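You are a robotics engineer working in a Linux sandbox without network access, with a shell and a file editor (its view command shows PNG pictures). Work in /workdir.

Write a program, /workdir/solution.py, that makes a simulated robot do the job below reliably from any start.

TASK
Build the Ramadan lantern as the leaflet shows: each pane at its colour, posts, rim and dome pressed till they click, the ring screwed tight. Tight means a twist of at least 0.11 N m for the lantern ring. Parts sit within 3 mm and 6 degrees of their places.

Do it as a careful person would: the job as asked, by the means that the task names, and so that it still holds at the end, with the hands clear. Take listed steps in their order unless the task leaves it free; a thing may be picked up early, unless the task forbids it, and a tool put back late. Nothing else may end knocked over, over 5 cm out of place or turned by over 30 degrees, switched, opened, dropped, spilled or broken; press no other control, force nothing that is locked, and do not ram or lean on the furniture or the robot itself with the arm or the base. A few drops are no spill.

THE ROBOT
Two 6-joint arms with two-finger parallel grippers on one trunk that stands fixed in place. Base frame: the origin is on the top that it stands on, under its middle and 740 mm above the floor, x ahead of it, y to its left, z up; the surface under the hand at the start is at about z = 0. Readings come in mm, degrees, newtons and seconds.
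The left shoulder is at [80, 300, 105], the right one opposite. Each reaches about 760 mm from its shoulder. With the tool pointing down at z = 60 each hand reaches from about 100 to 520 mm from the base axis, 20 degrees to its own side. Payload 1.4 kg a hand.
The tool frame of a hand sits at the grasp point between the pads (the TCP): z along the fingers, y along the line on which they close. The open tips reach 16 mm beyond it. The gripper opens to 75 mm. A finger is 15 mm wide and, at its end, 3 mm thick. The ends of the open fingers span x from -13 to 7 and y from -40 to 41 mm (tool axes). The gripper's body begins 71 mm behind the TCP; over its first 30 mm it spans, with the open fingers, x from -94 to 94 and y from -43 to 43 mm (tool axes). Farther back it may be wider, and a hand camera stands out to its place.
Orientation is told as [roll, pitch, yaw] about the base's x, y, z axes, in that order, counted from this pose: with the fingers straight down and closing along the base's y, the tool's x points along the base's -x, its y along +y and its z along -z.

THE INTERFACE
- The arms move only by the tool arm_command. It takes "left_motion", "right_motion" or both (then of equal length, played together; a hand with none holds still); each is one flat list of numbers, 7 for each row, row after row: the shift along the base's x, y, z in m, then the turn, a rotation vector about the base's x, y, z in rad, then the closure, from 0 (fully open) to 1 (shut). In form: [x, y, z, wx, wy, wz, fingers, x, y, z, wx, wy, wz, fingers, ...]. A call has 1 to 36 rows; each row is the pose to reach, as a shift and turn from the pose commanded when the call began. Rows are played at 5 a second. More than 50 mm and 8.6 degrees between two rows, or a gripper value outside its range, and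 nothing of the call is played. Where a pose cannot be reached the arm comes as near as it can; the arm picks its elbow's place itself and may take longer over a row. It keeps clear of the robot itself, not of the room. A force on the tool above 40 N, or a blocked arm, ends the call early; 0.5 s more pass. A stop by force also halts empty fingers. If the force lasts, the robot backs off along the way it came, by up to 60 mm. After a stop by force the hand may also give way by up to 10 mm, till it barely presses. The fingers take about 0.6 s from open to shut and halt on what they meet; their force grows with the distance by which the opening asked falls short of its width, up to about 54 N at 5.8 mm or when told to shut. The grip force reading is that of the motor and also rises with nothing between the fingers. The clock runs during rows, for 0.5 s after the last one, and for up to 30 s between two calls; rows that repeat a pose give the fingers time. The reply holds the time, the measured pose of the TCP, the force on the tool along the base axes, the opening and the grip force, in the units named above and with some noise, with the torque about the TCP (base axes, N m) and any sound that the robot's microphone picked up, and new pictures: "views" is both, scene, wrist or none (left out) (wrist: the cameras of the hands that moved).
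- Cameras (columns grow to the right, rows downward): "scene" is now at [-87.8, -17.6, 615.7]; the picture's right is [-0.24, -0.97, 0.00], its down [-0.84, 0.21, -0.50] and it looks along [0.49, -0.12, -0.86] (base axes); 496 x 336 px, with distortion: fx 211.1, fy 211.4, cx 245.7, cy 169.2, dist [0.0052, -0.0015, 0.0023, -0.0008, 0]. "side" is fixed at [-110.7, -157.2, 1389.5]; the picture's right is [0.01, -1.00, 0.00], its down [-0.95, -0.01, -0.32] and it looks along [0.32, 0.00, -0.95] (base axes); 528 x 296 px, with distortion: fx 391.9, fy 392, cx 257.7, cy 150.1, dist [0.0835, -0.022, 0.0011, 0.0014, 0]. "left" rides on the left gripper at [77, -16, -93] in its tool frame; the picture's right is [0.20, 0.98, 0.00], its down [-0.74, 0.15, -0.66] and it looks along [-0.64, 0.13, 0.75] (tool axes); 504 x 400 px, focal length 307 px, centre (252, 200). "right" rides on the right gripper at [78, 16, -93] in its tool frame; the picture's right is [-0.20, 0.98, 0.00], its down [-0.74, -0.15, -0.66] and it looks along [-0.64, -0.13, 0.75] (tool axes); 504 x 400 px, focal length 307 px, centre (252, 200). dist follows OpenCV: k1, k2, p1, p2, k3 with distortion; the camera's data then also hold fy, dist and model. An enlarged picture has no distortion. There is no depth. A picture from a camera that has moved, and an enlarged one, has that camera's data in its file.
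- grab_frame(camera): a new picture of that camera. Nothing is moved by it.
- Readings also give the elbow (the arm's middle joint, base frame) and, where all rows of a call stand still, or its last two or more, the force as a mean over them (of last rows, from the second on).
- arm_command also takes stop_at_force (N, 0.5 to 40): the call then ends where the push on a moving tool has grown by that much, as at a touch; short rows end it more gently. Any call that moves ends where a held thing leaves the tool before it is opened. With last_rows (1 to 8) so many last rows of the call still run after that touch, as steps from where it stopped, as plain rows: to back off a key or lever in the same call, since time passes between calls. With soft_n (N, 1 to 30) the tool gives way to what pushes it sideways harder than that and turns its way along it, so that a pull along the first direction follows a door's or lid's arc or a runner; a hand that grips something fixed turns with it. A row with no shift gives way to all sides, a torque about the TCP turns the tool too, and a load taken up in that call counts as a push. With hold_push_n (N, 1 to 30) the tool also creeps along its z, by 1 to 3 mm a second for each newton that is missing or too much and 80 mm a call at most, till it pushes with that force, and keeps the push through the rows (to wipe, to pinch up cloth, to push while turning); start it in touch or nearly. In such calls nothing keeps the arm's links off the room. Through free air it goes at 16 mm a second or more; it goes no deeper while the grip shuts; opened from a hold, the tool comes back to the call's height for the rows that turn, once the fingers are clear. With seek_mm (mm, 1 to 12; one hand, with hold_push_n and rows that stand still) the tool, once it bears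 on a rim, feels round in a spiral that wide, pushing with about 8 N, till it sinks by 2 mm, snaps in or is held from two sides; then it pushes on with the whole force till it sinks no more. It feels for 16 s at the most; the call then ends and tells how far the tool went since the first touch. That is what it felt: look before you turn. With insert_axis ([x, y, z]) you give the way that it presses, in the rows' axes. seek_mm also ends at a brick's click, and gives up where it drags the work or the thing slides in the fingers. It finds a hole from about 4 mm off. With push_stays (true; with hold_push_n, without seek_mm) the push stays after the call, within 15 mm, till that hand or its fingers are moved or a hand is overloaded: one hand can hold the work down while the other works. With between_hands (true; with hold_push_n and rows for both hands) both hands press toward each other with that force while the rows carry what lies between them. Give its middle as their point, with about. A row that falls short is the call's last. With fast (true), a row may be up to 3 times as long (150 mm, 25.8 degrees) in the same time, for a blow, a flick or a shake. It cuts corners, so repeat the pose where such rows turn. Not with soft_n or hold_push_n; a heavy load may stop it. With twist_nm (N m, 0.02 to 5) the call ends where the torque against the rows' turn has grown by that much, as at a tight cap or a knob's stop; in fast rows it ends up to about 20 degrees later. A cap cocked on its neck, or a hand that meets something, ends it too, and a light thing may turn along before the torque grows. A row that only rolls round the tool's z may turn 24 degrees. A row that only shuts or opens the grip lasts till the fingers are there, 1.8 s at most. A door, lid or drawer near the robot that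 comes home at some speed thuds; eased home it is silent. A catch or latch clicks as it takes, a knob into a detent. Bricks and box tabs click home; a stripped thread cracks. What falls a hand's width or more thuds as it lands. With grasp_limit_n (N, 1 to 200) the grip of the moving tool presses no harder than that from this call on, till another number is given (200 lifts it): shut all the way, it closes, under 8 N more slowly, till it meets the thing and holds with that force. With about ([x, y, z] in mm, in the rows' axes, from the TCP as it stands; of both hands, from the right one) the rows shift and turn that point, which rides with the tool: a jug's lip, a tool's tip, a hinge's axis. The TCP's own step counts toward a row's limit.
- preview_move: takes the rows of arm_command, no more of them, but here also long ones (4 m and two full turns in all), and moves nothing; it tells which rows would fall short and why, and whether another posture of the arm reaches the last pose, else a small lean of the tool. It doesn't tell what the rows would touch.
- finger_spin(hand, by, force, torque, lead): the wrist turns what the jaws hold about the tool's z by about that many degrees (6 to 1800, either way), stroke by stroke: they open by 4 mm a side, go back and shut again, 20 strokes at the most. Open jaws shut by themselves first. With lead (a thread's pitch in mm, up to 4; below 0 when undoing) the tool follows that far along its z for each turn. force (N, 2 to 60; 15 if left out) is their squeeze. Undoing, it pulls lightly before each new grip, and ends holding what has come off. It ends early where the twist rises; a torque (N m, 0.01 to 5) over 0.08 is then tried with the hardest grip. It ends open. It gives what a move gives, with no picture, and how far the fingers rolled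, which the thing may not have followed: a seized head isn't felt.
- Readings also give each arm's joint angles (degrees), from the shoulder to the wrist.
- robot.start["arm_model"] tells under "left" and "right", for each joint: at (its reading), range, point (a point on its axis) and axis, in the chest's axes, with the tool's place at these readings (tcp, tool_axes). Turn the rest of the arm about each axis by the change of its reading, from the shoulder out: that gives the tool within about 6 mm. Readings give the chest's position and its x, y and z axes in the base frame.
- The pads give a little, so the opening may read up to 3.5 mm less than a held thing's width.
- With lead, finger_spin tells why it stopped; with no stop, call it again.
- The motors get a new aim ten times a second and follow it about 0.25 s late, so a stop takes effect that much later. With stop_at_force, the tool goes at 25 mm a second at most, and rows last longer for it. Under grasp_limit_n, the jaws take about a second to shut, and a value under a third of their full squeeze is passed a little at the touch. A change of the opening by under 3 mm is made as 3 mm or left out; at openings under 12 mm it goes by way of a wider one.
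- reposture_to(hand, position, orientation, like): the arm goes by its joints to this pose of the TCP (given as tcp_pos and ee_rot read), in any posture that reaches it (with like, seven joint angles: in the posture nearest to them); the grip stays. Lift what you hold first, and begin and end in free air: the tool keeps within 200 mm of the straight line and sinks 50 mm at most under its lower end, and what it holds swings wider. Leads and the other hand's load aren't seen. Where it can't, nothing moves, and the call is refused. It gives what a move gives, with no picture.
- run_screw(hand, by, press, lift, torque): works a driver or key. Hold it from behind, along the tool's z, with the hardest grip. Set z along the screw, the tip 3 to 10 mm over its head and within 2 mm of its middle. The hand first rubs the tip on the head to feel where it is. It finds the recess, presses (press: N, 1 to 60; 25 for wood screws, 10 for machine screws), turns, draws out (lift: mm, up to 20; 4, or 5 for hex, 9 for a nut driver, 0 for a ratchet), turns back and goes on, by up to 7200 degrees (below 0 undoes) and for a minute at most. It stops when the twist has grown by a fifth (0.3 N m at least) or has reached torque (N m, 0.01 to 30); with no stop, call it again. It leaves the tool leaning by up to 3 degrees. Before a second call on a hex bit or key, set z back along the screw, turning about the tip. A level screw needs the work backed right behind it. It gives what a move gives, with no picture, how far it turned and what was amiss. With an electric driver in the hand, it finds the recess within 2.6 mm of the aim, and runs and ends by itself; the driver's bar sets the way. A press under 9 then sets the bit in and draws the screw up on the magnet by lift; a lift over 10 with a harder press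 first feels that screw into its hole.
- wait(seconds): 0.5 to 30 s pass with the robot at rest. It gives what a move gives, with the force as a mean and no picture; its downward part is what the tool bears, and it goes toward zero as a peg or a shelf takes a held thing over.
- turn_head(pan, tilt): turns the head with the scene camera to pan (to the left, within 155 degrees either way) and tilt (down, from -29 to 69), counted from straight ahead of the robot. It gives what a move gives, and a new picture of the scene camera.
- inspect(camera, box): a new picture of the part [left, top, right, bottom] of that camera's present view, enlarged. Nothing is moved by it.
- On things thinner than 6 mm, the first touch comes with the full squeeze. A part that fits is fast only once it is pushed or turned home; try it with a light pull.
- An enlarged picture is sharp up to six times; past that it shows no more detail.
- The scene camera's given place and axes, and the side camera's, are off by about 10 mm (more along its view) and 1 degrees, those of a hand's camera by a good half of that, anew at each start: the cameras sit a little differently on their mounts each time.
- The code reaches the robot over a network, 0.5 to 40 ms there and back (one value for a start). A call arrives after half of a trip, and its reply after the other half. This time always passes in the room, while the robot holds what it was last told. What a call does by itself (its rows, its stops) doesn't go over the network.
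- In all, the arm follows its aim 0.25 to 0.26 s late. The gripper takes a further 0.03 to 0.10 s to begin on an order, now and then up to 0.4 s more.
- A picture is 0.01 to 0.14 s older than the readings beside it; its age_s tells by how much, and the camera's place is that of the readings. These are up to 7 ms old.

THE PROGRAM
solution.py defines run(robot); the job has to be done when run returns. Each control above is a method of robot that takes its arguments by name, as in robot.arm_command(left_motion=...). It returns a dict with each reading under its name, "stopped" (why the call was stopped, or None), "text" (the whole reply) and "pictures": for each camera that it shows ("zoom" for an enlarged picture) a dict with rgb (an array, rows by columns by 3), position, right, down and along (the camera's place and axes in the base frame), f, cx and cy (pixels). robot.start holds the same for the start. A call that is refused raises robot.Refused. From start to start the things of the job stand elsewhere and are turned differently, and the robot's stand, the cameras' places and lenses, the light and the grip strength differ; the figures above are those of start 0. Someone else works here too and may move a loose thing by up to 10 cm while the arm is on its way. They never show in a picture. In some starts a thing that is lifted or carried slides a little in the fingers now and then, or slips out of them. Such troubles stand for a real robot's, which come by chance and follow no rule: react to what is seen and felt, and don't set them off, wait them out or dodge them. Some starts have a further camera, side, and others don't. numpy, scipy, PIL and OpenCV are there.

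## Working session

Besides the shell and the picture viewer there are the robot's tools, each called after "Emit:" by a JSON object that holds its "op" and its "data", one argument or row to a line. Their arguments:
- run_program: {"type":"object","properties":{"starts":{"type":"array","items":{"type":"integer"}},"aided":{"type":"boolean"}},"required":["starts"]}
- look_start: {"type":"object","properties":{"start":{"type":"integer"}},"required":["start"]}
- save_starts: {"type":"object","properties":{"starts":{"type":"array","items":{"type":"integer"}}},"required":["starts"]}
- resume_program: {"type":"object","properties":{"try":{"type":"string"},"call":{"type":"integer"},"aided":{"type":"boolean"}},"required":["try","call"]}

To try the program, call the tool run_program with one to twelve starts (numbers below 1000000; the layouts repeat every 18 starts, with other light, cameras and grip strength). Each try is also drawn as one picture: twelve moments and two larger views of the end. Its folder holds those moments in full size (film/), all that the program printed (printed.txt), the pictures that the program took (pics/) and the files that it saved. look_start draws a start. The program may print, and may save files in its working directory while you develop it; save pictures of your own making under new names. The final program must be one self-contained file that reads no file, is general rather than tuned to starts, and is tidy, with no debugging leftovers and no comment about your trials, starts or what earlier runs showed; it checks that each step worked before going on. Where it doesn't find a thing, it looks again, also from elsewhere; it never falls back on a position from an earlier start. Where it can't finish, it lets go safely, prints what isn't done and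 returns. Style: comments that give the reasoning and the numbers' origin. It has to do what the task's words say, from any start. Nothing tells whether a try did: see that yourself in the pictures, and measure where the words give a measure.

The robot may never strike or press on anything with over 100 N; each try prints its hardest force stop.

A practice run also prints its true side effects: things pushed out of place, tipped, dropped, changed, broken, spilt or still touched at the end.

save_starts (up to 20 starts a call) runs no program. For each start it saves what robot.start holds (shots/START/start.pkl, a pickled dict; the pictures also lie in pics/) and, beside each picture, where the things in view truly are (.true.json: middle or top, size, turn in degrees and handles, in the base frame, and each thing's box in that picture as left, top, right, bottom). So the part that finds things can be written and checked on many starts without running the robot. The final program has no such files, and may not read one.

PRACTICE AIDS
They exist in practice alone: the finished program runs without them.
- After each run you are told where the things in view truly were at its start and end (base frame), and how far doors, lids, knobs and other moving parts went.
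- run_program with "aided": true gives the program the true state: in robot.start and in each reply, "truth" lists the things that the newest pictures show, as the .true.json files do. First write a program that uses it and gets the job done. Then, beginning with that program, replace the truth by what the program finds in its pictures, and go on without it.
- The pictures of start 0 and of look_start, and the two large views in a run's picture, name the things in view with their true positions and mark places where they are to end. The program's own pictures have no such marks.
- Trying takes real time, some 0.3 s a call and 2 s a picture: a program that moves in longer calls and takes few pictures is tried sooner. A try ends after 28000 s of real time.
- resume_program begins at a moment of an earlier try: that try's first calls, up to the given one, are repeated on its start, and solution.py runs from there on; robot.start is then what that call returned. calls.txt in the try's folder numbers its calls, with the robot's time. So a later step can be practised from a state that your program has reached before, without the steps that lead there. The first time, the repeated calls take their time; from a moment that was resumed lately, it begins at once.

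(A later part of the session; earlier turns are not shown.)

```bash
cd /workdir && sed -n 331,624p dev/steps.py
```

```text
    arm, seat = fetch(cell, rim, 18)
    bring(arm, shifted(z=18) @ seat)
    for _ in pecks(arm, shifted(z=POST_PIN) @ seat):
        if press(arm, seat, (9,), apply(inv(arm.grip), (3, 0, 12))) or -3.5 < offset(arm, seat)[2] < 4.5:
            break
    let_go(arm, 12)
    confirm(arm if rim.clicked else press_collar(cell, rim), rim)


def set_dome(cell, dome):
    arm, seat = fetch(cell, dome, 20)
    bring(arm, shifted(z=20) @ seat)
    any(press(arm, seat, (12, 20, 27, 34)) for _ in pecks(arm, shifted(z=COLLAR_TOP - RIM_PLATE) @ seat))
    leave(arm, 17)


def set_crown(cell, crown):
    arm, seat = fetch(cell, crown, 30)
    crown.model = crown_model(False)
    bring(arm, shifted(z=30) @ seat)
    any(lower(arm, seat, 2) for _ in pecks(arm, shifted(z=STUD_TOP - KNOB_TOP) @ seat))
    leave(arm, 16)


def turning_range(arm, ring, grasp, opening):
    """The middle and the width (degrees) of the widest range through which the arm can turn this grasp on the stud."""
    yaws = np.arange(0, 360, 5)
    poses = arm.cell.base.T @ shifted(z=5) @ ring.place @ rz(yaws) @ grasp
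    ok = ease(arm, poses, opening, [ring]) + 0.03 * np.abs(ik(arm.hand, poses)[:, 5]) > 9
    runs = [np.cumprod(np.roll(ok, -k)).sum() for k in range(len(yaws))]
    return yaws[np.argmax(runs)] + 2.5 * (max(runs) - 1), 5.0 * (max(runs) - 1)


def set_ring(cell, ring):
    """Hold the ring by its nut, bear on the stud with it and turn till the thread has caught."""
    arm, _ = fetch(cell, ring, 15, rz(np.arange(0, 360, 10)))
    middle, width = turning_range(arm, ring, inv(arm.grip), arm.width)
    note('range', middle, width)
    start, sweep = ring.place @ rz(middle + min(40, width / 2)), min(80, width)
    entry = shifted(z=RING_ENTRY) @ start
    bring(arm, shifted(z=20) @ start)
    for _ in range(6):
        hover(arm, shifted(z=2.5) @ entry)
        arm.line(tool_for(arm, shifted(z=-3) @ entry), step=1.5, touching=True)
        arm.line(tool_for(arm, shifted(z=-3) @ entry), step=0.5, push=downward(arm, 3), touching=True)
        measure(arm, ring)
        off = offset(arm, start)
        note('on stud', off, arm.force)
        if norm(off[:2]) < 1.8:
            for turned in np.linspace(0, sweep, 5)[1:]:
                way = [tool_for(arm, shifted(z=off[2] - 1) @ start @ rz(-a)) for a in (turned - sweep / 8, turned)]
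                arm.line(*way, step=6, push=downward(arm, 3), touching=True)
            note('turned', offset(arm, start))
        arm.relax()
        # The arm is so soft here that a pull of 1.5 N lifts a ring that has not caught by over 5 mm.
        before = offset(arm, start)[2]
        arm.line(shifted(z=2) @ arm.T, step=1, push=downward(arm, -1.5), touching=True)
        rise = offset(arm, start)[2] - before
        measure(arm, ring)
        off = offset(arm, start)
        note('pulled', rise, off, arm.force)
        arm.relax()
        if rise < 2.5 and norm(off[:2]) < 2.5 and off[2] < RING_ENTRY - 0.5:
            ring.seat = shifted(z=RING_ENTRY - 3) @ start @ rz(off[5])
            return leave(arm, 15)
        arm.line(shifted(z=max(RING_ENTRY + 5 - off[2], 1)) @ arm.T, step=3)
    raise Trouble("the ring's thread does not catch")


def tighten(cell, ring):
    """Screw the ring down in quarter turns, taking its loop by the faces and by the edges in turn."""
    def tool(yaw):
        return cell.base.T @ shifted(z=height) @ ring.place @ rz(yaw) @ grasp

    def sweep(first, last, **options):
        arm.line(*[tool(yaw) for yaw in np.linspace(first, last, int(abs(first - last) / 8) + 2)[1:]], rest=0, **options)

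    def hand_yaw():
        return end + wrap(heading((inv(cell.base.T @ ring.place) @ arm.T @ inv(grasp))[:, 0]) - end)

    def twist():
        return arm.torque[2] + np.cross(arm.T[:3, 3] - ring.T[:3, 3], arm.force)[2] / 1000

    def creep():
        """Go on in small steps. The reading is up to 0.1 N m too high, and rises by 0.016 N m a degree once the
        ring is seated; so 5 degrees past a steady 0.15 N m, the twist is between 0.13 and 0.25 N m."""
        first, firm = hand_yaw(), 0
        for yaw in np.arange(first - 1.5, max(first - 25, end - 4), -1.5):
            arm.line(tool(yaw), step=3, touching=True)
            firm = firm + 1 if twist() >= 0.15 else 0
            note('creep', yaw, hand_yaw(), twist(), arm.width)
            if arm.width < arm.held_width - 0.5:        # the loop is working its way out of the pads
                return firm > 0
            if firm == 2:
                arm.line(tool(yaw - 5), step=3, touching=True)
                note('final', hand_yaw(), twist(), arm.width)
                return True
        return False

    grasp = held_at((0, 0, RING_LOOP), 60, (0, 0, 10))
    arm = max(cell.arms.values(), key=lambda arm: turning_range(arm, ring, grasp, 60)[1])
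    end = turning_range(arm, ring, grasp, 60)[0] - 50
    note('range', arm.hand, turning_range(arm, ring, grasp, 60))
    seat = inv(ring.place) @ ring.seat
    height, yaw = seat[2, 3], heading(seat[:, 0])
    arm.closure = 1 - 60 / FULL_OPENING
    arm.travel(approach(tool(end + 45), 40))
    for stroke in range(48):        # the thread has under 7 turns of 1 mm
        if stroke % 3 == 0:
            found = measure(arm, ring, 0 if stroke else 4)
            if not found.good(0.4):
                ring.holder = None
                raise Trouble('the ring is not seen on its stud')
            seat = inv(cell.base.T @ ring.place) @ found.T
            # Each picture tells the height to 1.5 mm only, but the thread tells exactly how it changes.
            height, yaw = height + (seat[2, 3] - height) / min(2 + stroke / 3, 5), heading(seat[:, 0])
        begin = end + 8 + (yaw - end - 8) % 90
        if stroke:
            sweep(hand_yaw(), begin, step=14)
        else:
            arm.line(approach(tool(begin), 40), tool(begin))
        arm.fingers(0)
        note('stroke', stroke, height, yaw, begin - end, arm.width, apply(arm.T, (0, 0, 10)) - apply(tool(begin), (0, 0, 10)))
        ring.holder = None
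        arm.hold(ring, inv(arm.T) @ cell.base.T @ shifted(z=height) @ ring.place @ rz(yaw))
        try:
            if not (2 < arm.width < 8 or 33 < arm.width < 39):
                raise Trouble('the fingers missed the ring')
            try:
                sweep(begin, end, step=14 if height > 2.5 else 7, touching=True, twist_nm=0.12,
                      push=downward(arm, 1.5 if height > 5 else 0))
                resists = twist() >= 0.15
            except Stopped:
                resists = True
            note('   end', hand_yaw() - end, twist(), arm.force, arm.width, resists)
            tight = resists and creep() and height < 3
            if arm.push.any():
                arm.relax(1)
        finally:
            turned = begin - hand_yaw()
            height, yaw, arm.held = height - turned / 360, yaw - turned, None
            cell.set_in(ring, cell.base, shifted(z=height) @ ring.place @ rz(yaw))
            arm.fingers(60)
        if tight:
            with contextlib.suppress(Trouble):
                sweep(hand_yaw(), end + 45, step=14)
                arm.line(approach(arm.T, 40))
            return
    raise Trouble('the ring does not get tight')


# ---------------------------------------------------------------- the job

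class Part(Thing):
    """A part of the lantern: its place on the base, the step that sets it there, and how it is taken.

    The spare holds are only for moving it on the table. A part that can fall over has a hold across it for that
    case, and then its last rest is the lying one."""

    def __init__(self, name, model, turns, place, step, hold, spare=(), across=None, clicks=False, rests=(np.eye(4),)):
        super().__init__(name, model, turns=turns, rests=rests)
        self.place, self.step, self.hold, self.spare, self.across, self.clicks = place, step, hold, list(spare), across, clicks
        if across:
            self.spare += [across, Hold(across.poses @ rz(180), across.costs, across.opening, across.width, across.bear)]

    @property
    def fallen(self):
        return self.across is not None and abs(self.T[2, 2]) < 0.5


def make_parts():
    """All parts in the leaflet's order. The more upright the hand, the stiffer the arm, hence the cost of a tilt."""
    def hold(poses, tilts, *sizes):
        tilts = np.array(tilts, float)
        return Hold(poses(tilts), 0.4 * np.abs(tilts), *sizes)

    def across(height, width, thickness, yaw=0):
        """From above on a lying part, near its foot. The fingertips, 11.6 mm wide, just touch the table."""
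        leans = np.array([0, -12, 12])
        depths = thickness / 2 - 0.8 - 5.8 * np.abs(np.sin(np.radians(leans)))
        return Hold(rz(yaw) @ shifted(depths) @ held_at((0, 0, height), 90 + leans, (1.2, 0, TIP)), 0.4 * np.abs(leans), width + 14, width, 2.0)

    rim_foot = BASE_TOP + POST_HEIGHT
    crown_foot = rim_foot + RIM_PLATE + KNOB_TOP
    # Close to a wall there is room for the gripper's body only if the hand leans sideways.
    leans, tilts = np.meshgrid((0, -10, 10, -15, 15, -20, 20, -25, 25), np.arange(0, 51, 10))
    candle = Hold(shifted(z=47) @ rx(leans) @ held_at((0, 0, 0), tilts), 0.3 * tilts + 0.5 * np.abs(leans), 33, 22)
    pane = hold(lambda t: held_at((0, 0, PANE_HEIGHT - 12), t), (15, 20, 25, 30, 35, 40, 50), 22, 4)
    # A post is taken by its pin. Beyond a tilt of 30 degrees the hand's camera no longer shows its foot.
    tilts = np.array([10, 15, 20, 25, 30, 35, 42, 50])
    post = Hold(on_axis(POST_HEIGHT, tilts, 2.8), 0.4 * tilts + np.maximum(tilts - 30, 0), 9, 4.6, 2.0)
    rim = hold(lambda t: np.array([held_at((0, side * COLLAR_OUT, RIM_PLATE + 1.5), t, (7, 0, TIP)) for side in (1, -1)]),
               (10, 20, 30, 40), 16, 2.5)       # by a wall of its collar
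    dome = hold(lambda t: rz([0, 20, 40])[:, None] @ on_axis(63, t), (25, 30, 35, 40, 45), 44, 23.8)       # by its knob
    crown = hold(lambda t: on_axis(2.5, t), (30, 35, 40, 45), 54, 34)
    nut = hold(lambda t: rz(90) @ held_at((0, 0, 6), 90 - t, (2.5, 0, 12.5)), (0, 5, 10, 15, 20), 36, 22.4)
    return [
        Part('candle', CANDLE, 24, shifted(z=WELL_FLOOR), set_candle, candle, across=across(11, 22, 22), rests=[np.eye(4), ry(90)]),
        *[Part('pane', pane_model('glass'), 2, None, set_pane, pane, across=across(35, 42, 4, 90), rests=[rx(-90)]) for _ in range(6)],
        *[Part('post', POST, 24, rz(60 * k) @ shifted(PIN_OUT, 0, BASE_TOP), set_post, post,
               across=across(32, 11, 11), clicks=True, rests=[ry(90)]) for k in range(6)],
        Part('rim', RIM, 6, shifted(z=rim_foot), set_rim, rim, clicks=True),
        Part('dome', dome_model(), 6, shifted(z=rim_foot + RIM_PLATE), set_dome, dome,
             [hold(lambda t: rz([0, 30])[:, None] @ on_axis(65, t), (-10, 0, 12), 44, 23.8)], clicks=True),
        Part('crown', crown_model(True), 24, shifted(z=crown_foot), set_crown, crown, [hold(lambda t: on_axis(3.5, t), (-10, 0, 15), 50, 34)]),
        Part('ring', ring_model(), 2, shifted(z=crown_foot + CROWN_HEIGHT), set_ring, nut,
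             [hold(lambda t: shifted(z=6) @ rx(102) @ rz([90, -90])[:, None] @ held_at((0, 0, 0), t, (1, 0, 11)), (-15, 0, 15, 30), 36, 22.4)], rests=[rx(-102)])]


def survey_room(cell, base):
    """Find the walls and the base, and the errors of the arms and cameras by that and by things far from it."""
    cell.lens['scene'] = cell.call('turn_head', pan=0, tilt=52)['pictures']['scene']
    views = head_views(cell)
    find_room(cell, views, cell.leaflet, 20.0)
    locate(cell, base, views)
    calibrate(cell, base, 4)
    views = head_views(cell)
    find_room(cell, views, cell.leaflet, 15.0)
    for thing in cell.racks + [part for part in cell.parts if part.step is set_dome]:
        cell.park()
        if pick_out(cell, thing, views, thing.rests[:1]):
            calibrate(cell, thing, 2)


def survey_table(cell, base):
    """Find all the rest, and which pane belongs in which slot."""
    views = head_views(cell)
    find_room(cell, views, cell.leaflet, 2.0)
    for thing in cell.racks + sorted((p for p in cell.parts if p.holder is None), key=lambda p: -p.radius):
        locate(cell, thing, views)
    cell.park()
    marks = read_marks(cell)
    for pane, slot in zip(cell.parts_in(cell.racks[0]), match_panes(cell, cell.racks[0], marks)):
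        pane.name, pane.model = marks[slot] + ' pane', pane_model(marks[slot])
        pane.place = rz(60 * slot + 30) @ shifted(SLOT_OUT, 0, WELL_FLOOR) @ rz(90)
    base.model, cell.floor = base_model(marks), 0.0


def set_part(cell, part):
    cell.fitting = part
    if part.holder is not cell.base:
        check_table(cell)
        part.step(cell, part)
    if part.step is set_ring:
        tighten(cell, part)


def furnish(cell):
    cell.parts, cell.leaflet = make_parts(), Thing('leaflet', LEAFLET)
    cell.racks = [Thing('pane rack', PANE_RACK), Thing('post rack', POST_RACK)]
    cell.things += cell.parts + cell.racks + [cell.leaflet]
    for rack, step in zip(cell.racks, (set_pane, set_post)):
        for part, y in zip([p for p in cell.parts if p.step is step], RACK_PLACES):
            part.holder, part.seat = rack, shifted(0, y, RACK_FLOOR)


def in_order(cell):
    """The parts in the leaflet's order. Of panes and posts the far places come first, so that none hides the next one.

    The posts are taken from right to left: the one nearest the leaflet may need its rack pulled, by one of the others."""
    def nearness(place):
        return -norm(apply(cell.base.T, place[:3, 3]) - cell.left.shoulder)

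    posts = cell.parts_in(cell.racks[1])
    for post, place in zip(sorted(posts, key=lambda p: p.T[1, 3]), sorted((p.place for p in posts), key=nearness)):
        post.place = place
    steps = [part.step for part in cell.parts]
    return sorted(cell.parts, key=lambda p: (steps.index(p.step), nearness(p.place)))


def build(cell):
    for arm in cell.arms.values():      # the fingertips may begin just between the tops of the panes
        with contextlib.suppress(Trouble):
            arm.line(shifted(z=20) @ arm.T @ ry(-6))
    for step in (survey_room, survey_table, set_base):
        persist(cell, cell.base, step)
    for part in in_order(cell):
        persist(cell, part, set_part)


def clear_hands(cell):
    """Set down what is still held, and park the arms."""
    with contextlib.suppress(Trouble):
        free_hands(cell)
    for arm in cell.arms.values():
        with contextlib.suppress(Trouble):
            if arm.held:
                spots = shifted(*free_spots(cell, arm.held, arm, 6).T)
                goals = (spots[:, None] @ rz(np.arange(0, 360, 20)) @ arm.held.resting(arm.held.T)).reshape(-1, 4, 4)
                put_down(arm, goals[easiest(arm, goals, 25)])
        with contextlib.suppress(Trouble):
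            arm.park()
```

```bash
cd /workdir && cat dev/arm.py dev/cell.py
```

```text
# ---------------------------------------------------------------- driving a soft arm
# Both figures were read off the arm: the stiffness from how far it trails under a known push, the
# friction from how far a command has to reverse before a joint follows.

STIFFNESS = np.array([80.0, 80, 80, 10, 10, 10])        # N m per rad
FRICTION = np.array([0.3, 0.5, 0.55, 0.45, 0.42, 0.35])     # degrees
# What is wrong with an arm's readings, as first guess and spread: each joint's offset and play
# (degrees), its flex (degrees per N m), and the camera's seat (mm, degrees).
ERRORS = np.r_[[0.0] * 6, [0.13] * 6, [0, 0.07, 0.03, 0.4, 0.6, 0], [0.0] * 6]
SPREAD = np.r_[[1.5] * 3, [3.0] * 3, [0.08] * 6, [0.01, 0.04, 0.04, 0.2, 0.2, 0.2], [6.0] * 3, [1.0] * 3]
MASSES = ((1, 1.2, (0, 0, 170)), (2, 0.9, (-50, 0, 140)), (3, 0.45, (0, 0, 60)), (5, 0.9, (-35, 0, -110)))


def torques(hand, q, link, point, force):
    """The torque (N m) at each joint from a force (N) on a point of this link."""
    frames = links(hand, q)
    at = frames[link] @ np.r_[point, 1.0]
    return np.stack([np.sum(f[..., :3, axis] * np.cross(at[..., :3] - f[..., :3, 3], force), -1) * (j <= link)
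                     for j, (f, axis) in enumerate(zip(frames[:5] + frames[4:5], (2, 1, 1, 1, 0, 2)))], -1) / 1000


def weight_torques(hand, q):
    return sum(torques(hand, q, link, point, -9.81 * mass * Z) for link, mass, point in MASSES)


def misreading(errors, lag, load):
    """True minus read joint angles; lag (-1 to 1) tells to which side each joint's play is taken up."""
    return errors[:6] - errors[6:12] * lag + errors[12:18] * load


def camera_pose(pic):
    return pose(Rot.from_matrix(np.array([pic['right'], pic['down'], pic['along']]).T).as_matrix(), pic['position'])


class Arm:
    """One arm. All poses and joint angles that go in or come out are true ones, not readings."""

    def __init__(self, cell, hand):
        self.cell, self.hand, self.other = cell, hand, None
        self.errors, self.slack = ERRORS.copy(), 20.0
        self.lag, self.side, self.sag, self.free_sag = np.zeros((4, 6))
        self.closure, self.push, self.shoulder = 0.0, np.zeros(6), np.array([60, 300 * SIDE[hand], 0])
        self.held = self.grip = self.held_width = None      # what it holds, the pose of that in the tool, the opening
        self.manner = None      # the kind of grasp that it holds it with
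        self.station = PARKED       # the posture in which it waits while the other arm works
        self.balked = np.zeros((0, 6))      # postures beyond which it would not go
        self.take(cell.robot.start)
        self.aim = fk(hand, self.q)
        self.mount = inv(self.aim) @ camera_pose(cell.robot.start['pictures'][hand])

    def take(self, reply):
        roll, pitch, yaw = reply[self.hand + '_ee_rot']
        self.q = ik(self.hand, shifted(*reply[self.hand + '_tcp_pos']) @ rz(yaw) @ ry(pitch) @ rx(roll) @ DOWN)
        self.width = float(reply[self.hand + '_width'])
        self.force, self.torque = (np.array(reply.get(self.hand + key, np.zeros(3)), float) for key in ('_contact_force', '_ft_torque'))

    @property
    def joints(self):
        return self.q + misreading(self.errors, self.lag, weight_torques(self.hand, self.q) - self.push)

    @property
    def T(self):
        return fk(self.hand, self.joints)

    def camera(self, joints, errors=None):
        return fk(self.hand, joints) @ self.mount @ small((self.errors if errors is None else errors)[18:])

    def margin(self, joints):
        return margin(joints - self.errors[:6])

    def hold(self, thing, grip):
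        self.held, self.grip, self.held_width = thing, grip, self.width

    def load(self):
        return np.c_[apply(self.grip, self.held.skin), np.zeros(len(self.held.skin))] if self.held else None

    def balls(self, joints):
        centres, radii = arm_balls(self.hand, joints, self.width, self.load())
        return centres[0], radii + self.slack

    def torques(self, wrench, point=(0, 0, 0)):
        """The joint torques that put this force (N) and moment (N m), in base axes, on a point of the tool."""
        force, moment = np.asarray(wrench[:3], float), np.asarray(wrench[3:], float)
        moment = moment + np.cross(self.T[:3, :3] @ point, force) / 1000
        return np.r_[force / 1000, moment] @ jacobian(self.hand, self.joints)

    def wrench(self, point=(0, 0, 0)):
        """The force and moment that the joints' springs now put on a point of the tool, beyond their friction."""
        lead = ik(self.hand, self.aim) - self.q - self.sag - FRICTION * self.side
        return np.linalg.solve(np.array([self.torques(w, point) for w in np.eye(6)]).T, np.radians(lead) * STIFFNESS)

    def relax(self, rows=4, push=np.zeros(6)):
        """Take the push off, or down to this one, where the tool stands."""
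        self.follow([self.joints] * rows, push=np.linspace(self.push, push, rows + 1)[1:], touching=True)

    def command(self, motion, **options):
        """Send rows to the arm. Returns None, or why they fell short."""
        reply = self.cell.call('arm_command', **{self.hand + '_motion': motion}, **options)
        if reply['stopped'] or 'out of reach' in reply['text']:
            # The command has been cut back to somewhere unknown. The force reading tells how far it leads.
            lead = np.degrees(self.torques(-np.r_[self.force, self.torque]) / STIFFNESS) * (not reply['stopped'])
            self.aim, self.push = fk(self.hand, self.q + lead), np.zeros(6)
            return reply['stopped'] or 'out of reach'

    def follow(self, path, push=0.0, rest=2, touching=False, leeway=0.8, **options):
        """Play a path of postures, one to a row.

        The command runs ahead of each joint by its friction and by the sag that was last seen in free air.
        push holds joint torques to exert, for all rows or for each: it is asked for as a lead on the springs."""
        path = np.atleast_2d(path)
        push = np.broadcast_to(push, path.shape)
        sides = [self.side]
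        for step in np.diff(np.vstack([self.joints, path]), axis=0):
            sides.append(np.clip(sides[-1] + step / 0.08, -1, 1))
        sides = np.array(sides[1:])
        reads = path - misreading(self.errors, sides, weight_torques(self.hand, path) - push)
        orders = reads + FRICTION * sides + self.sag + np.degrees(push / STIFFNESS)
        orders = np.clip(orders, LIMITS[:, 0] + 0.5, LIMITS[:, 1] - 0.5)
        rows = [ik(self.hand, self.aim)]
        for order in orders:
            parts = int(stride(self.hand, np.array([rows[-1], order]))[0] / 40) + 1
            rows += list(np.linspace(rows[-1], order, parts + 1)[1:])
        rows = fk(self.hand, np.array(rows[1:] + rows[-1:] * rest))
        before = self.q
        for batch in np.array_split(rows, math.ceil(len(rows) / 36)):
            motion = [float(x) for T in batch for x in
                      (*(T[:3, 3] - self.aim[:3, 3]) / 1000, *turn_between(self.aim, T), self.closure)]
            self.aim = batch[-1]
            why = self.command(motion, **options)
            if why:
                if why == 'out of reach' or 'blocked' in why and not touching:
                    self.balked = np.vstack([self.balked, self.joints])
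                raise Stopped('the %s arm fell short: %s' % (self.hand, why))
        # The motors went along the plan, bent so that it ends where they were read; the play trails them.
        went = reads + (self.q - reads[-1]) * np.linspace(0, 1, len(reads) + 1)[1:, None]
        for step in np.diff(np.vstack([before, went]), axis=0):
            self.lag = np.clip(self.lag + step / np.maximum(self.errors[6:12], 0.03), -1, 1)
        self.side, self.push = sides[-1], push[-1]
        if not touching:
            self.sag = np.clip(orders[-1] - self.q - FRICTION * self.side, self.free_sag - leeway, self.free_sag + leeway)

    def travel(self, goal, parking=False):
        """Go to a posture or pose by a free way, slowly where it is tight and at the way's corners."""
        goal = goal if goal.ndim == 1 else ik(self.hand, goal)
        if self.margin(goal) < 0:
            raise Trouble('the %s arm cannot reach its goal' % self.hand)
        if arms_apart(self, np.linspace(self.joints, goal, 8)[1:]).min() < 25 and not parking:
            self.other.park()
        way, path = route(self, goal), []
        for a, b in zip(way, way[1:]):
            postures, along = leg(self.hand, a, b, 6.0)
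            speed = np.minimum(0.6 * clearance(self, postures), 0.7 * np.minimum(along, along[-1] - along))
            rows = np.r_[0, np.cumsum(np.diff(along) / np.clip(speed[1:] + 5, 6, 36))]
            share = np.interp(np.linspace(0, rows[-1], int(rows[-1]) + 2)[1:], rows, np.linspace(0, 1, len(rows)))
            path += list(a + share[:, None] * (b - a))
        self.follow(path, leeway=3.0)
        # Any more than that much sag means that the robot has shifted its command.
        self.aim, self.free_sag = fk(self.hand, self.q + FRICTION * self.side + self.sag), self.sag

    def park(self):
        if np.abs(self.joints - self.station).max() > 6:
            self.travel(self.station, parking=True)

    def line(self, *goals, step=5.0, push=0.0, **options):
        """Move the tool straight from pose to pose, so many mm to a row, while the push changes evenly."""
        poses = [self.T]
        for goal in goals:
            start = poses[-1]
            shift, spin = goal[:3, 3] - start[:3, 3], turn_between(start, goal)
            n = int(max(norm(shift), 100 * norm(spin)) / step) + 1
            poses += [pose(turn(spin * k / n) @ start[:3, :3], start[:3, 3] + shift * k / n) for k in range(1, n + 1)]
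        path = ik(self.hand, np.array(poses[1:]))
        if self.margin(path).min() < -2:
            raise Trouble('the %s arm cannot follow a straight line there' % self.hand)
        self.follow(path, np.linspace(self.push, np.broadcast_to(push, 6), len(path) + 1)[1:], **options)

    def settle(self, goal, point=(0, 0, 0), within=0.8, tries=3):
        """Correct in free air until this point of the tool is where the goal pose has it."""
        for _ in range(tries):
            if norm(apply(self.T, point) - apply(goal, point)) < within:
                break
            self.line(goal)

    def fingers(self, opening):
        """Set the opening (mm; 0 is the full squeeze) while the arm's command stays as it is."""
        self.closure = float(np.clip(1 - opening / FULL_OPENING, 0, 1))
        self.command([0.0] * 6 + [self.closure])        # such a row waits for the fingers


# ---------------------------------------------------------------- the robot as a whole, and its calibration

MAST = [Piece(None, lathe([(45, 0), (45, 25)], 8), rough=True), Piece(None, block((-22, 22), (-22, 22), (0, 700)), rough=True)]


class Cell:
    """The robot, what it knows of the room, and the pictures by which it has measured its own errors."""

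    def __init__(self, robot):
        self.robot, self.things = robot, [Thing('mast', MAST, shifted(-10), 5.0)]
        self.arms = {hand: Arm(self, hand) for hand in SIDE}
        self.left, self.right = self.arms.values()
        self.left.other, self.right.other = self.right, self.left
        self.lens = dict(robot.start['pictures'])
        self.base = Thing('base', base_model(['glass'] * 6), turns=6)
        self.things.append(self.base)
        self.walls, self.racks, self.parts, self.site = [], [], [], None     # the site is where the base is to stand
        self.fitting = None     # the part that is being built in
        self.floor = 100.0      # until the table has been searched, the hands stay above anything on it
        self.head_error, self.sightings, self.marks = np.zeros(6), [], []

    def obstacles(self):
        return [t for t in self.things + self.walls if t.T is not None and t not in (self.left.held, self.right.held)]

    def nearest_arm(self, thing):
        return min(self.arms.values(), key=lambda arm: norm(thing.T[:3, 3] - arm.shoulder))

    def hand_with(self, thing):
        return next((arm for arm in self.arms.values() if arm.held is thing), None)

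    def park(self):
        for arm in self.arms.values():
            arm.park()

    def parts_in(self, holder):
        return [t for t in self.things if t.holder is holder]

    def put(self, thing, T, sure=True):
        """Note where a thing is; what stands in it goes with it."""
        thing.T, thing.anchor = T, T if sure else thing.anchor
        for part in self.parts_in(thing):
            part.T = None if T is None else T @ part.seat

    def set_in(self, part, holder, seat):
        part.holder, part.seat, part.T = holder, seat, holder.T @ seat

    def whole(self, thing):
        """The model of a thing with all that stands in it."""
        return thing.model + [q.placed(part.seat) for part in self.parts_in(thing) for q in part.model]

    def call(self, control, **arguments):
        try:
            reply = getattr(self.robot, control)(**arguments)
        except self.robot.Refused as refusal:
            raise Trouble('%s was refused: %s' % (control, refusal))
        for arm in self.arms.values() if 'left_tcp_pos' in reply else ():
            arm.take(reply)
            if arm.held:
                arm.held.T = arm.T @ arm.grip
        heard = str(reply.get('heard'))
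        if self.fitting and ('snap' in heard or 'pop' in heard):        # a pop is a click coming undone
            self.fitting.clicked = heard.rfind('snap') > heard.rfind('pop')
        return reply

    def camera(self, name):
        if name == 'scene':
            return camera_pose(self.lens[name]) @ small(self.head_error)
        return self.arms[name].camera(self.arms[name].joints)

    def look(self, name, points=None, border=8.0, box=None):
        """A picture from this camera, enlarged (up to six times) so that it just shows the points."""
        lens = self.lens[name]
        size = np.array(lens['rgb'].shape[1::-1])
        if points is not None:
            d = apply(inv(self.camera(name)), points)
            depth = np.maximum(d[:, 2:], 30.0)
            low = np.clip((lens['f'] * (d[:, :2] - border) / depth).min(0) + (lens['cx'], lens['cy']), 0, size)
            high = np.clip((lens['f'] * (d[:, :2] + border) / depth).max(0) + (lens['cx'], lens['cy']), 0, size)
            half = size * np.clip(((high - low) / size).max(), 1 / 6, 1) / 2
            middle = np.clip((low + high) / 2, half, size - half)
            box = np.r_[middle - half, middle + half]
        box = [int(round(x)) for x in ((0, 0, *size) if box is None else box)]
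        pic = self.call('inspect', camera=name, box=box)['pictures']['zoom']
        if name != 'scene':     # the camera's place has more digits than the tool's reading
            arm = self.arms[name]
            arm.q = ik(name, camera_pose(pic) @ inv(arm.mount))
            if arm.held:
                arm.held.T = arm.T @ arm.grip
        blockers = [b for a in self.arms.values()
                    for b in arm_blockers(a.hand, a.joints, a.width)[-1 if a.hand == name else 0:]]
        view = View(pic, self.camera(name), blockers)
        view.name = name
        view.readings = None if name == 'scene' else (arm.q, arm.lag, weight_torques(name, arm.q) - arm.push)
        return view

    def posed(self, name, readings, errors):
        """Where a camera was at these readings, if the robot has these errors."""
        if name == 'scene':
            return camera_pose(self.lens[name]) @ small(errors[name])
        q, lag, load = readings
        return self.arms[name].camera(q + misreading(errors[name], lag, load), errors[name])

    def sight(self, view, found, mark):
        """Keep a fitted pose for the calibration: that of a numbered flat thing, or (None) of the hand's own fingers."""
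        floor = np.r_[[0.3] * 3, [0.001] * 3]
        weights = np.linalg.cholesky(np.linalg.inv(0.3 * found.cov + np.diag(floor ** 2))).T
        self.sightings.append((view.name, view.readings, inv(view.T) @ found.T, weights, mark))

    def calibrate(self):
        """Find the errors of both arms and the head, and the marks' places, that agree best with all sightings."""
        def unpack(x):
            return {'left': x[:24], 'right': x[24:48], 'scene': x[48:54]}, x[54:].reshape(-1, 3)

        def misfit(x, sighting):
            errors, marks = unpack(x)
            name, readings, seen, weights, mark = sighting
            if mark is None:
                off = inv(self.arms[name].mount @ small(errors[name][18:]) @ seen)
            else:
                off = inv(self.posed(name, readings, errors) @ seen) @ shifted(*marks[mark][:2]) @ rz(marks[mark][2])
            return weights @ (sixes(off) * np.r_[1, 1, 1, np.radians([1, 1, 1])])

        x = np.r_[self.left.errors, self.right.errors, self.head_error, np.ravel(self.marks)]
        guess = np.r_[ERRORS, ERRORS, np.zeros(6), x[54:]]
        spread = np.r_[SPREAD, SPREAD, 8, 8, 15, 1, 1, 1, np.full(len(x) - 54, 1e3)]
        own = {'left': range(24), 'right': range(24, 48), 'scene': range(48, 54)}
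        for _ in range(3):
            H, g = np.diag(spread ** -2.0), (guess - x) / spread ** 2
            for sighting in self.sightings:
                mark = sighting[-1]
                used = [*own[sighting[0]], *([] if mark is None else range(54 + 3 * mark, 57 + 3 * mark))]
                r = misfit(x, sighting)
                J = np.array([misfit(x + 1e-3 * np.eye(len(x))[k], sighting) - r for k in used]).T / 1e-3
                trust = 1 / (1 + r @ r / 100) if len(self.sightings) > 8 else 1.0
                H[np.ix_(used, used)] += trust * J.T @ J
                g[used] -= trust * J.T @ r
            x = x + np.linalg.solve(H, g)
        errors, marks = unpack(x)
        self.left.errors, self.right.errors, self.head_error, self.marks = *errors.values(), list(marks)
        return [norm(misfit(x, sighting)) for sighting in self.sightings]


def measure_fingers(cell, arm):
    """See where the open fingers are in the hand's own camera, which ties that camera to the fingertips."""
    view = cell.look(arm.hand, box=(126, 60, 378, 260))
    view.blockers = []
    model = hand_model(round(arm.width))
    found = fit([view], model, arm.T, 6, 0.5, search=16, reach=5)
    found = fit([view], model, found.T, 3, 0.5)
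    if found.good(0.7):
        cell.sight(view, found, None)
    return found.good(0.7)


def sight_mark(cell, view, thing, guess, doubt):
    """Fit the newest mark's thing to a picture, and calibrate afresh with it. Tells whether it was seen."""
    blockers = others(cell, thing)
    found = fit([view], thing.model, guess, doubt, doubt / 7, doubt, blockers=blockers, reach=7)
    found = fit([view], thing.model, found.T, 10, 3, blockers=blockers)
    if found.good(0.55, 60):
        cell.sight(view, found, len(cell.marks) - 1)
        cell.calibrate()
        cell.put(thing, shifted(*cell.marks[-1][:2]) @ rz(cell.marks[-1][2]))
    note('calib', view.name, thing.name, found.T, found.share, found.count, cell.marks[-1], view=view, items=[(thing.model, found.T)], blockers=blockers)
    return found.good(0.55, 60)


def calibrate_arm(cell, arm, thing, count):
    """Look at a thing from postures as unlike as possible, and learn the arm's errors as the views come in."""
    visited, seen, fresh, fingers = [arm.joints], 0, arm.slack > 0, False
    arm.closure = 0.0
    for _ in range(2 * count):
        choices = viewpoints(arm, apply(thing.T, thing.middle), (115 + thing.radius, 325 + thing.radius))
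        if seen >= count or not len(choices):
            break
        unlike = cdist(choices, visited).min(1)
        visited.append(choices[np.argmax(unlike) if seen else np.argmin(np.abs(unlike - 30))])
        with contextlib.suppress(Trouble):
            arm.travel(visited[-1])
            fingers = fingers or not fresh or measure_fingers(cell, arm)
            doubt = 45.0 if fresh and seen < 3 else 20.0
            seen += sight_mark(cell, cell.look(arm.hand, apply(thing.T, thing.points), doubt), thing, thing.T, doubt)
    if fresh and (seen < 3 or not fingers):
        raise Trouble('the %s hand cannot be calibrated' % arm.hand)
    arm.slack = 0.0


def calibrate(cell, thing, count):
    """Have all three cameras look at a thing that stands flat on the table, each hand's up to so many times."""
    cell.park()
    cell.marks.append(np.r_[thing.T[:2, 3], heading(thing.T[:, 0])])
    try:
        if sight_mark(cell, cell.look('scene', apply(thing.T, thing.points), 30), thing, thing.T, 20.0):
            for arm in cell.arms.values():
                calibrate_arm(cell, arm, thing, count)
        elif thing is cell.base:
            raise Trouble('the base is not where it was')
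    except Trouble:
        # The thing may have been moved between two views, which would spoil the sums.
        cell.marks.pop()
        cell.sightings = [s for s in cell.sightings if s[-1] != len(cell.marks)]
        raise
    note('calibrated', np.array(cell.calibrate()), cell.head_error, cell.left.errors[:6], cell.right.errors[:6])
```

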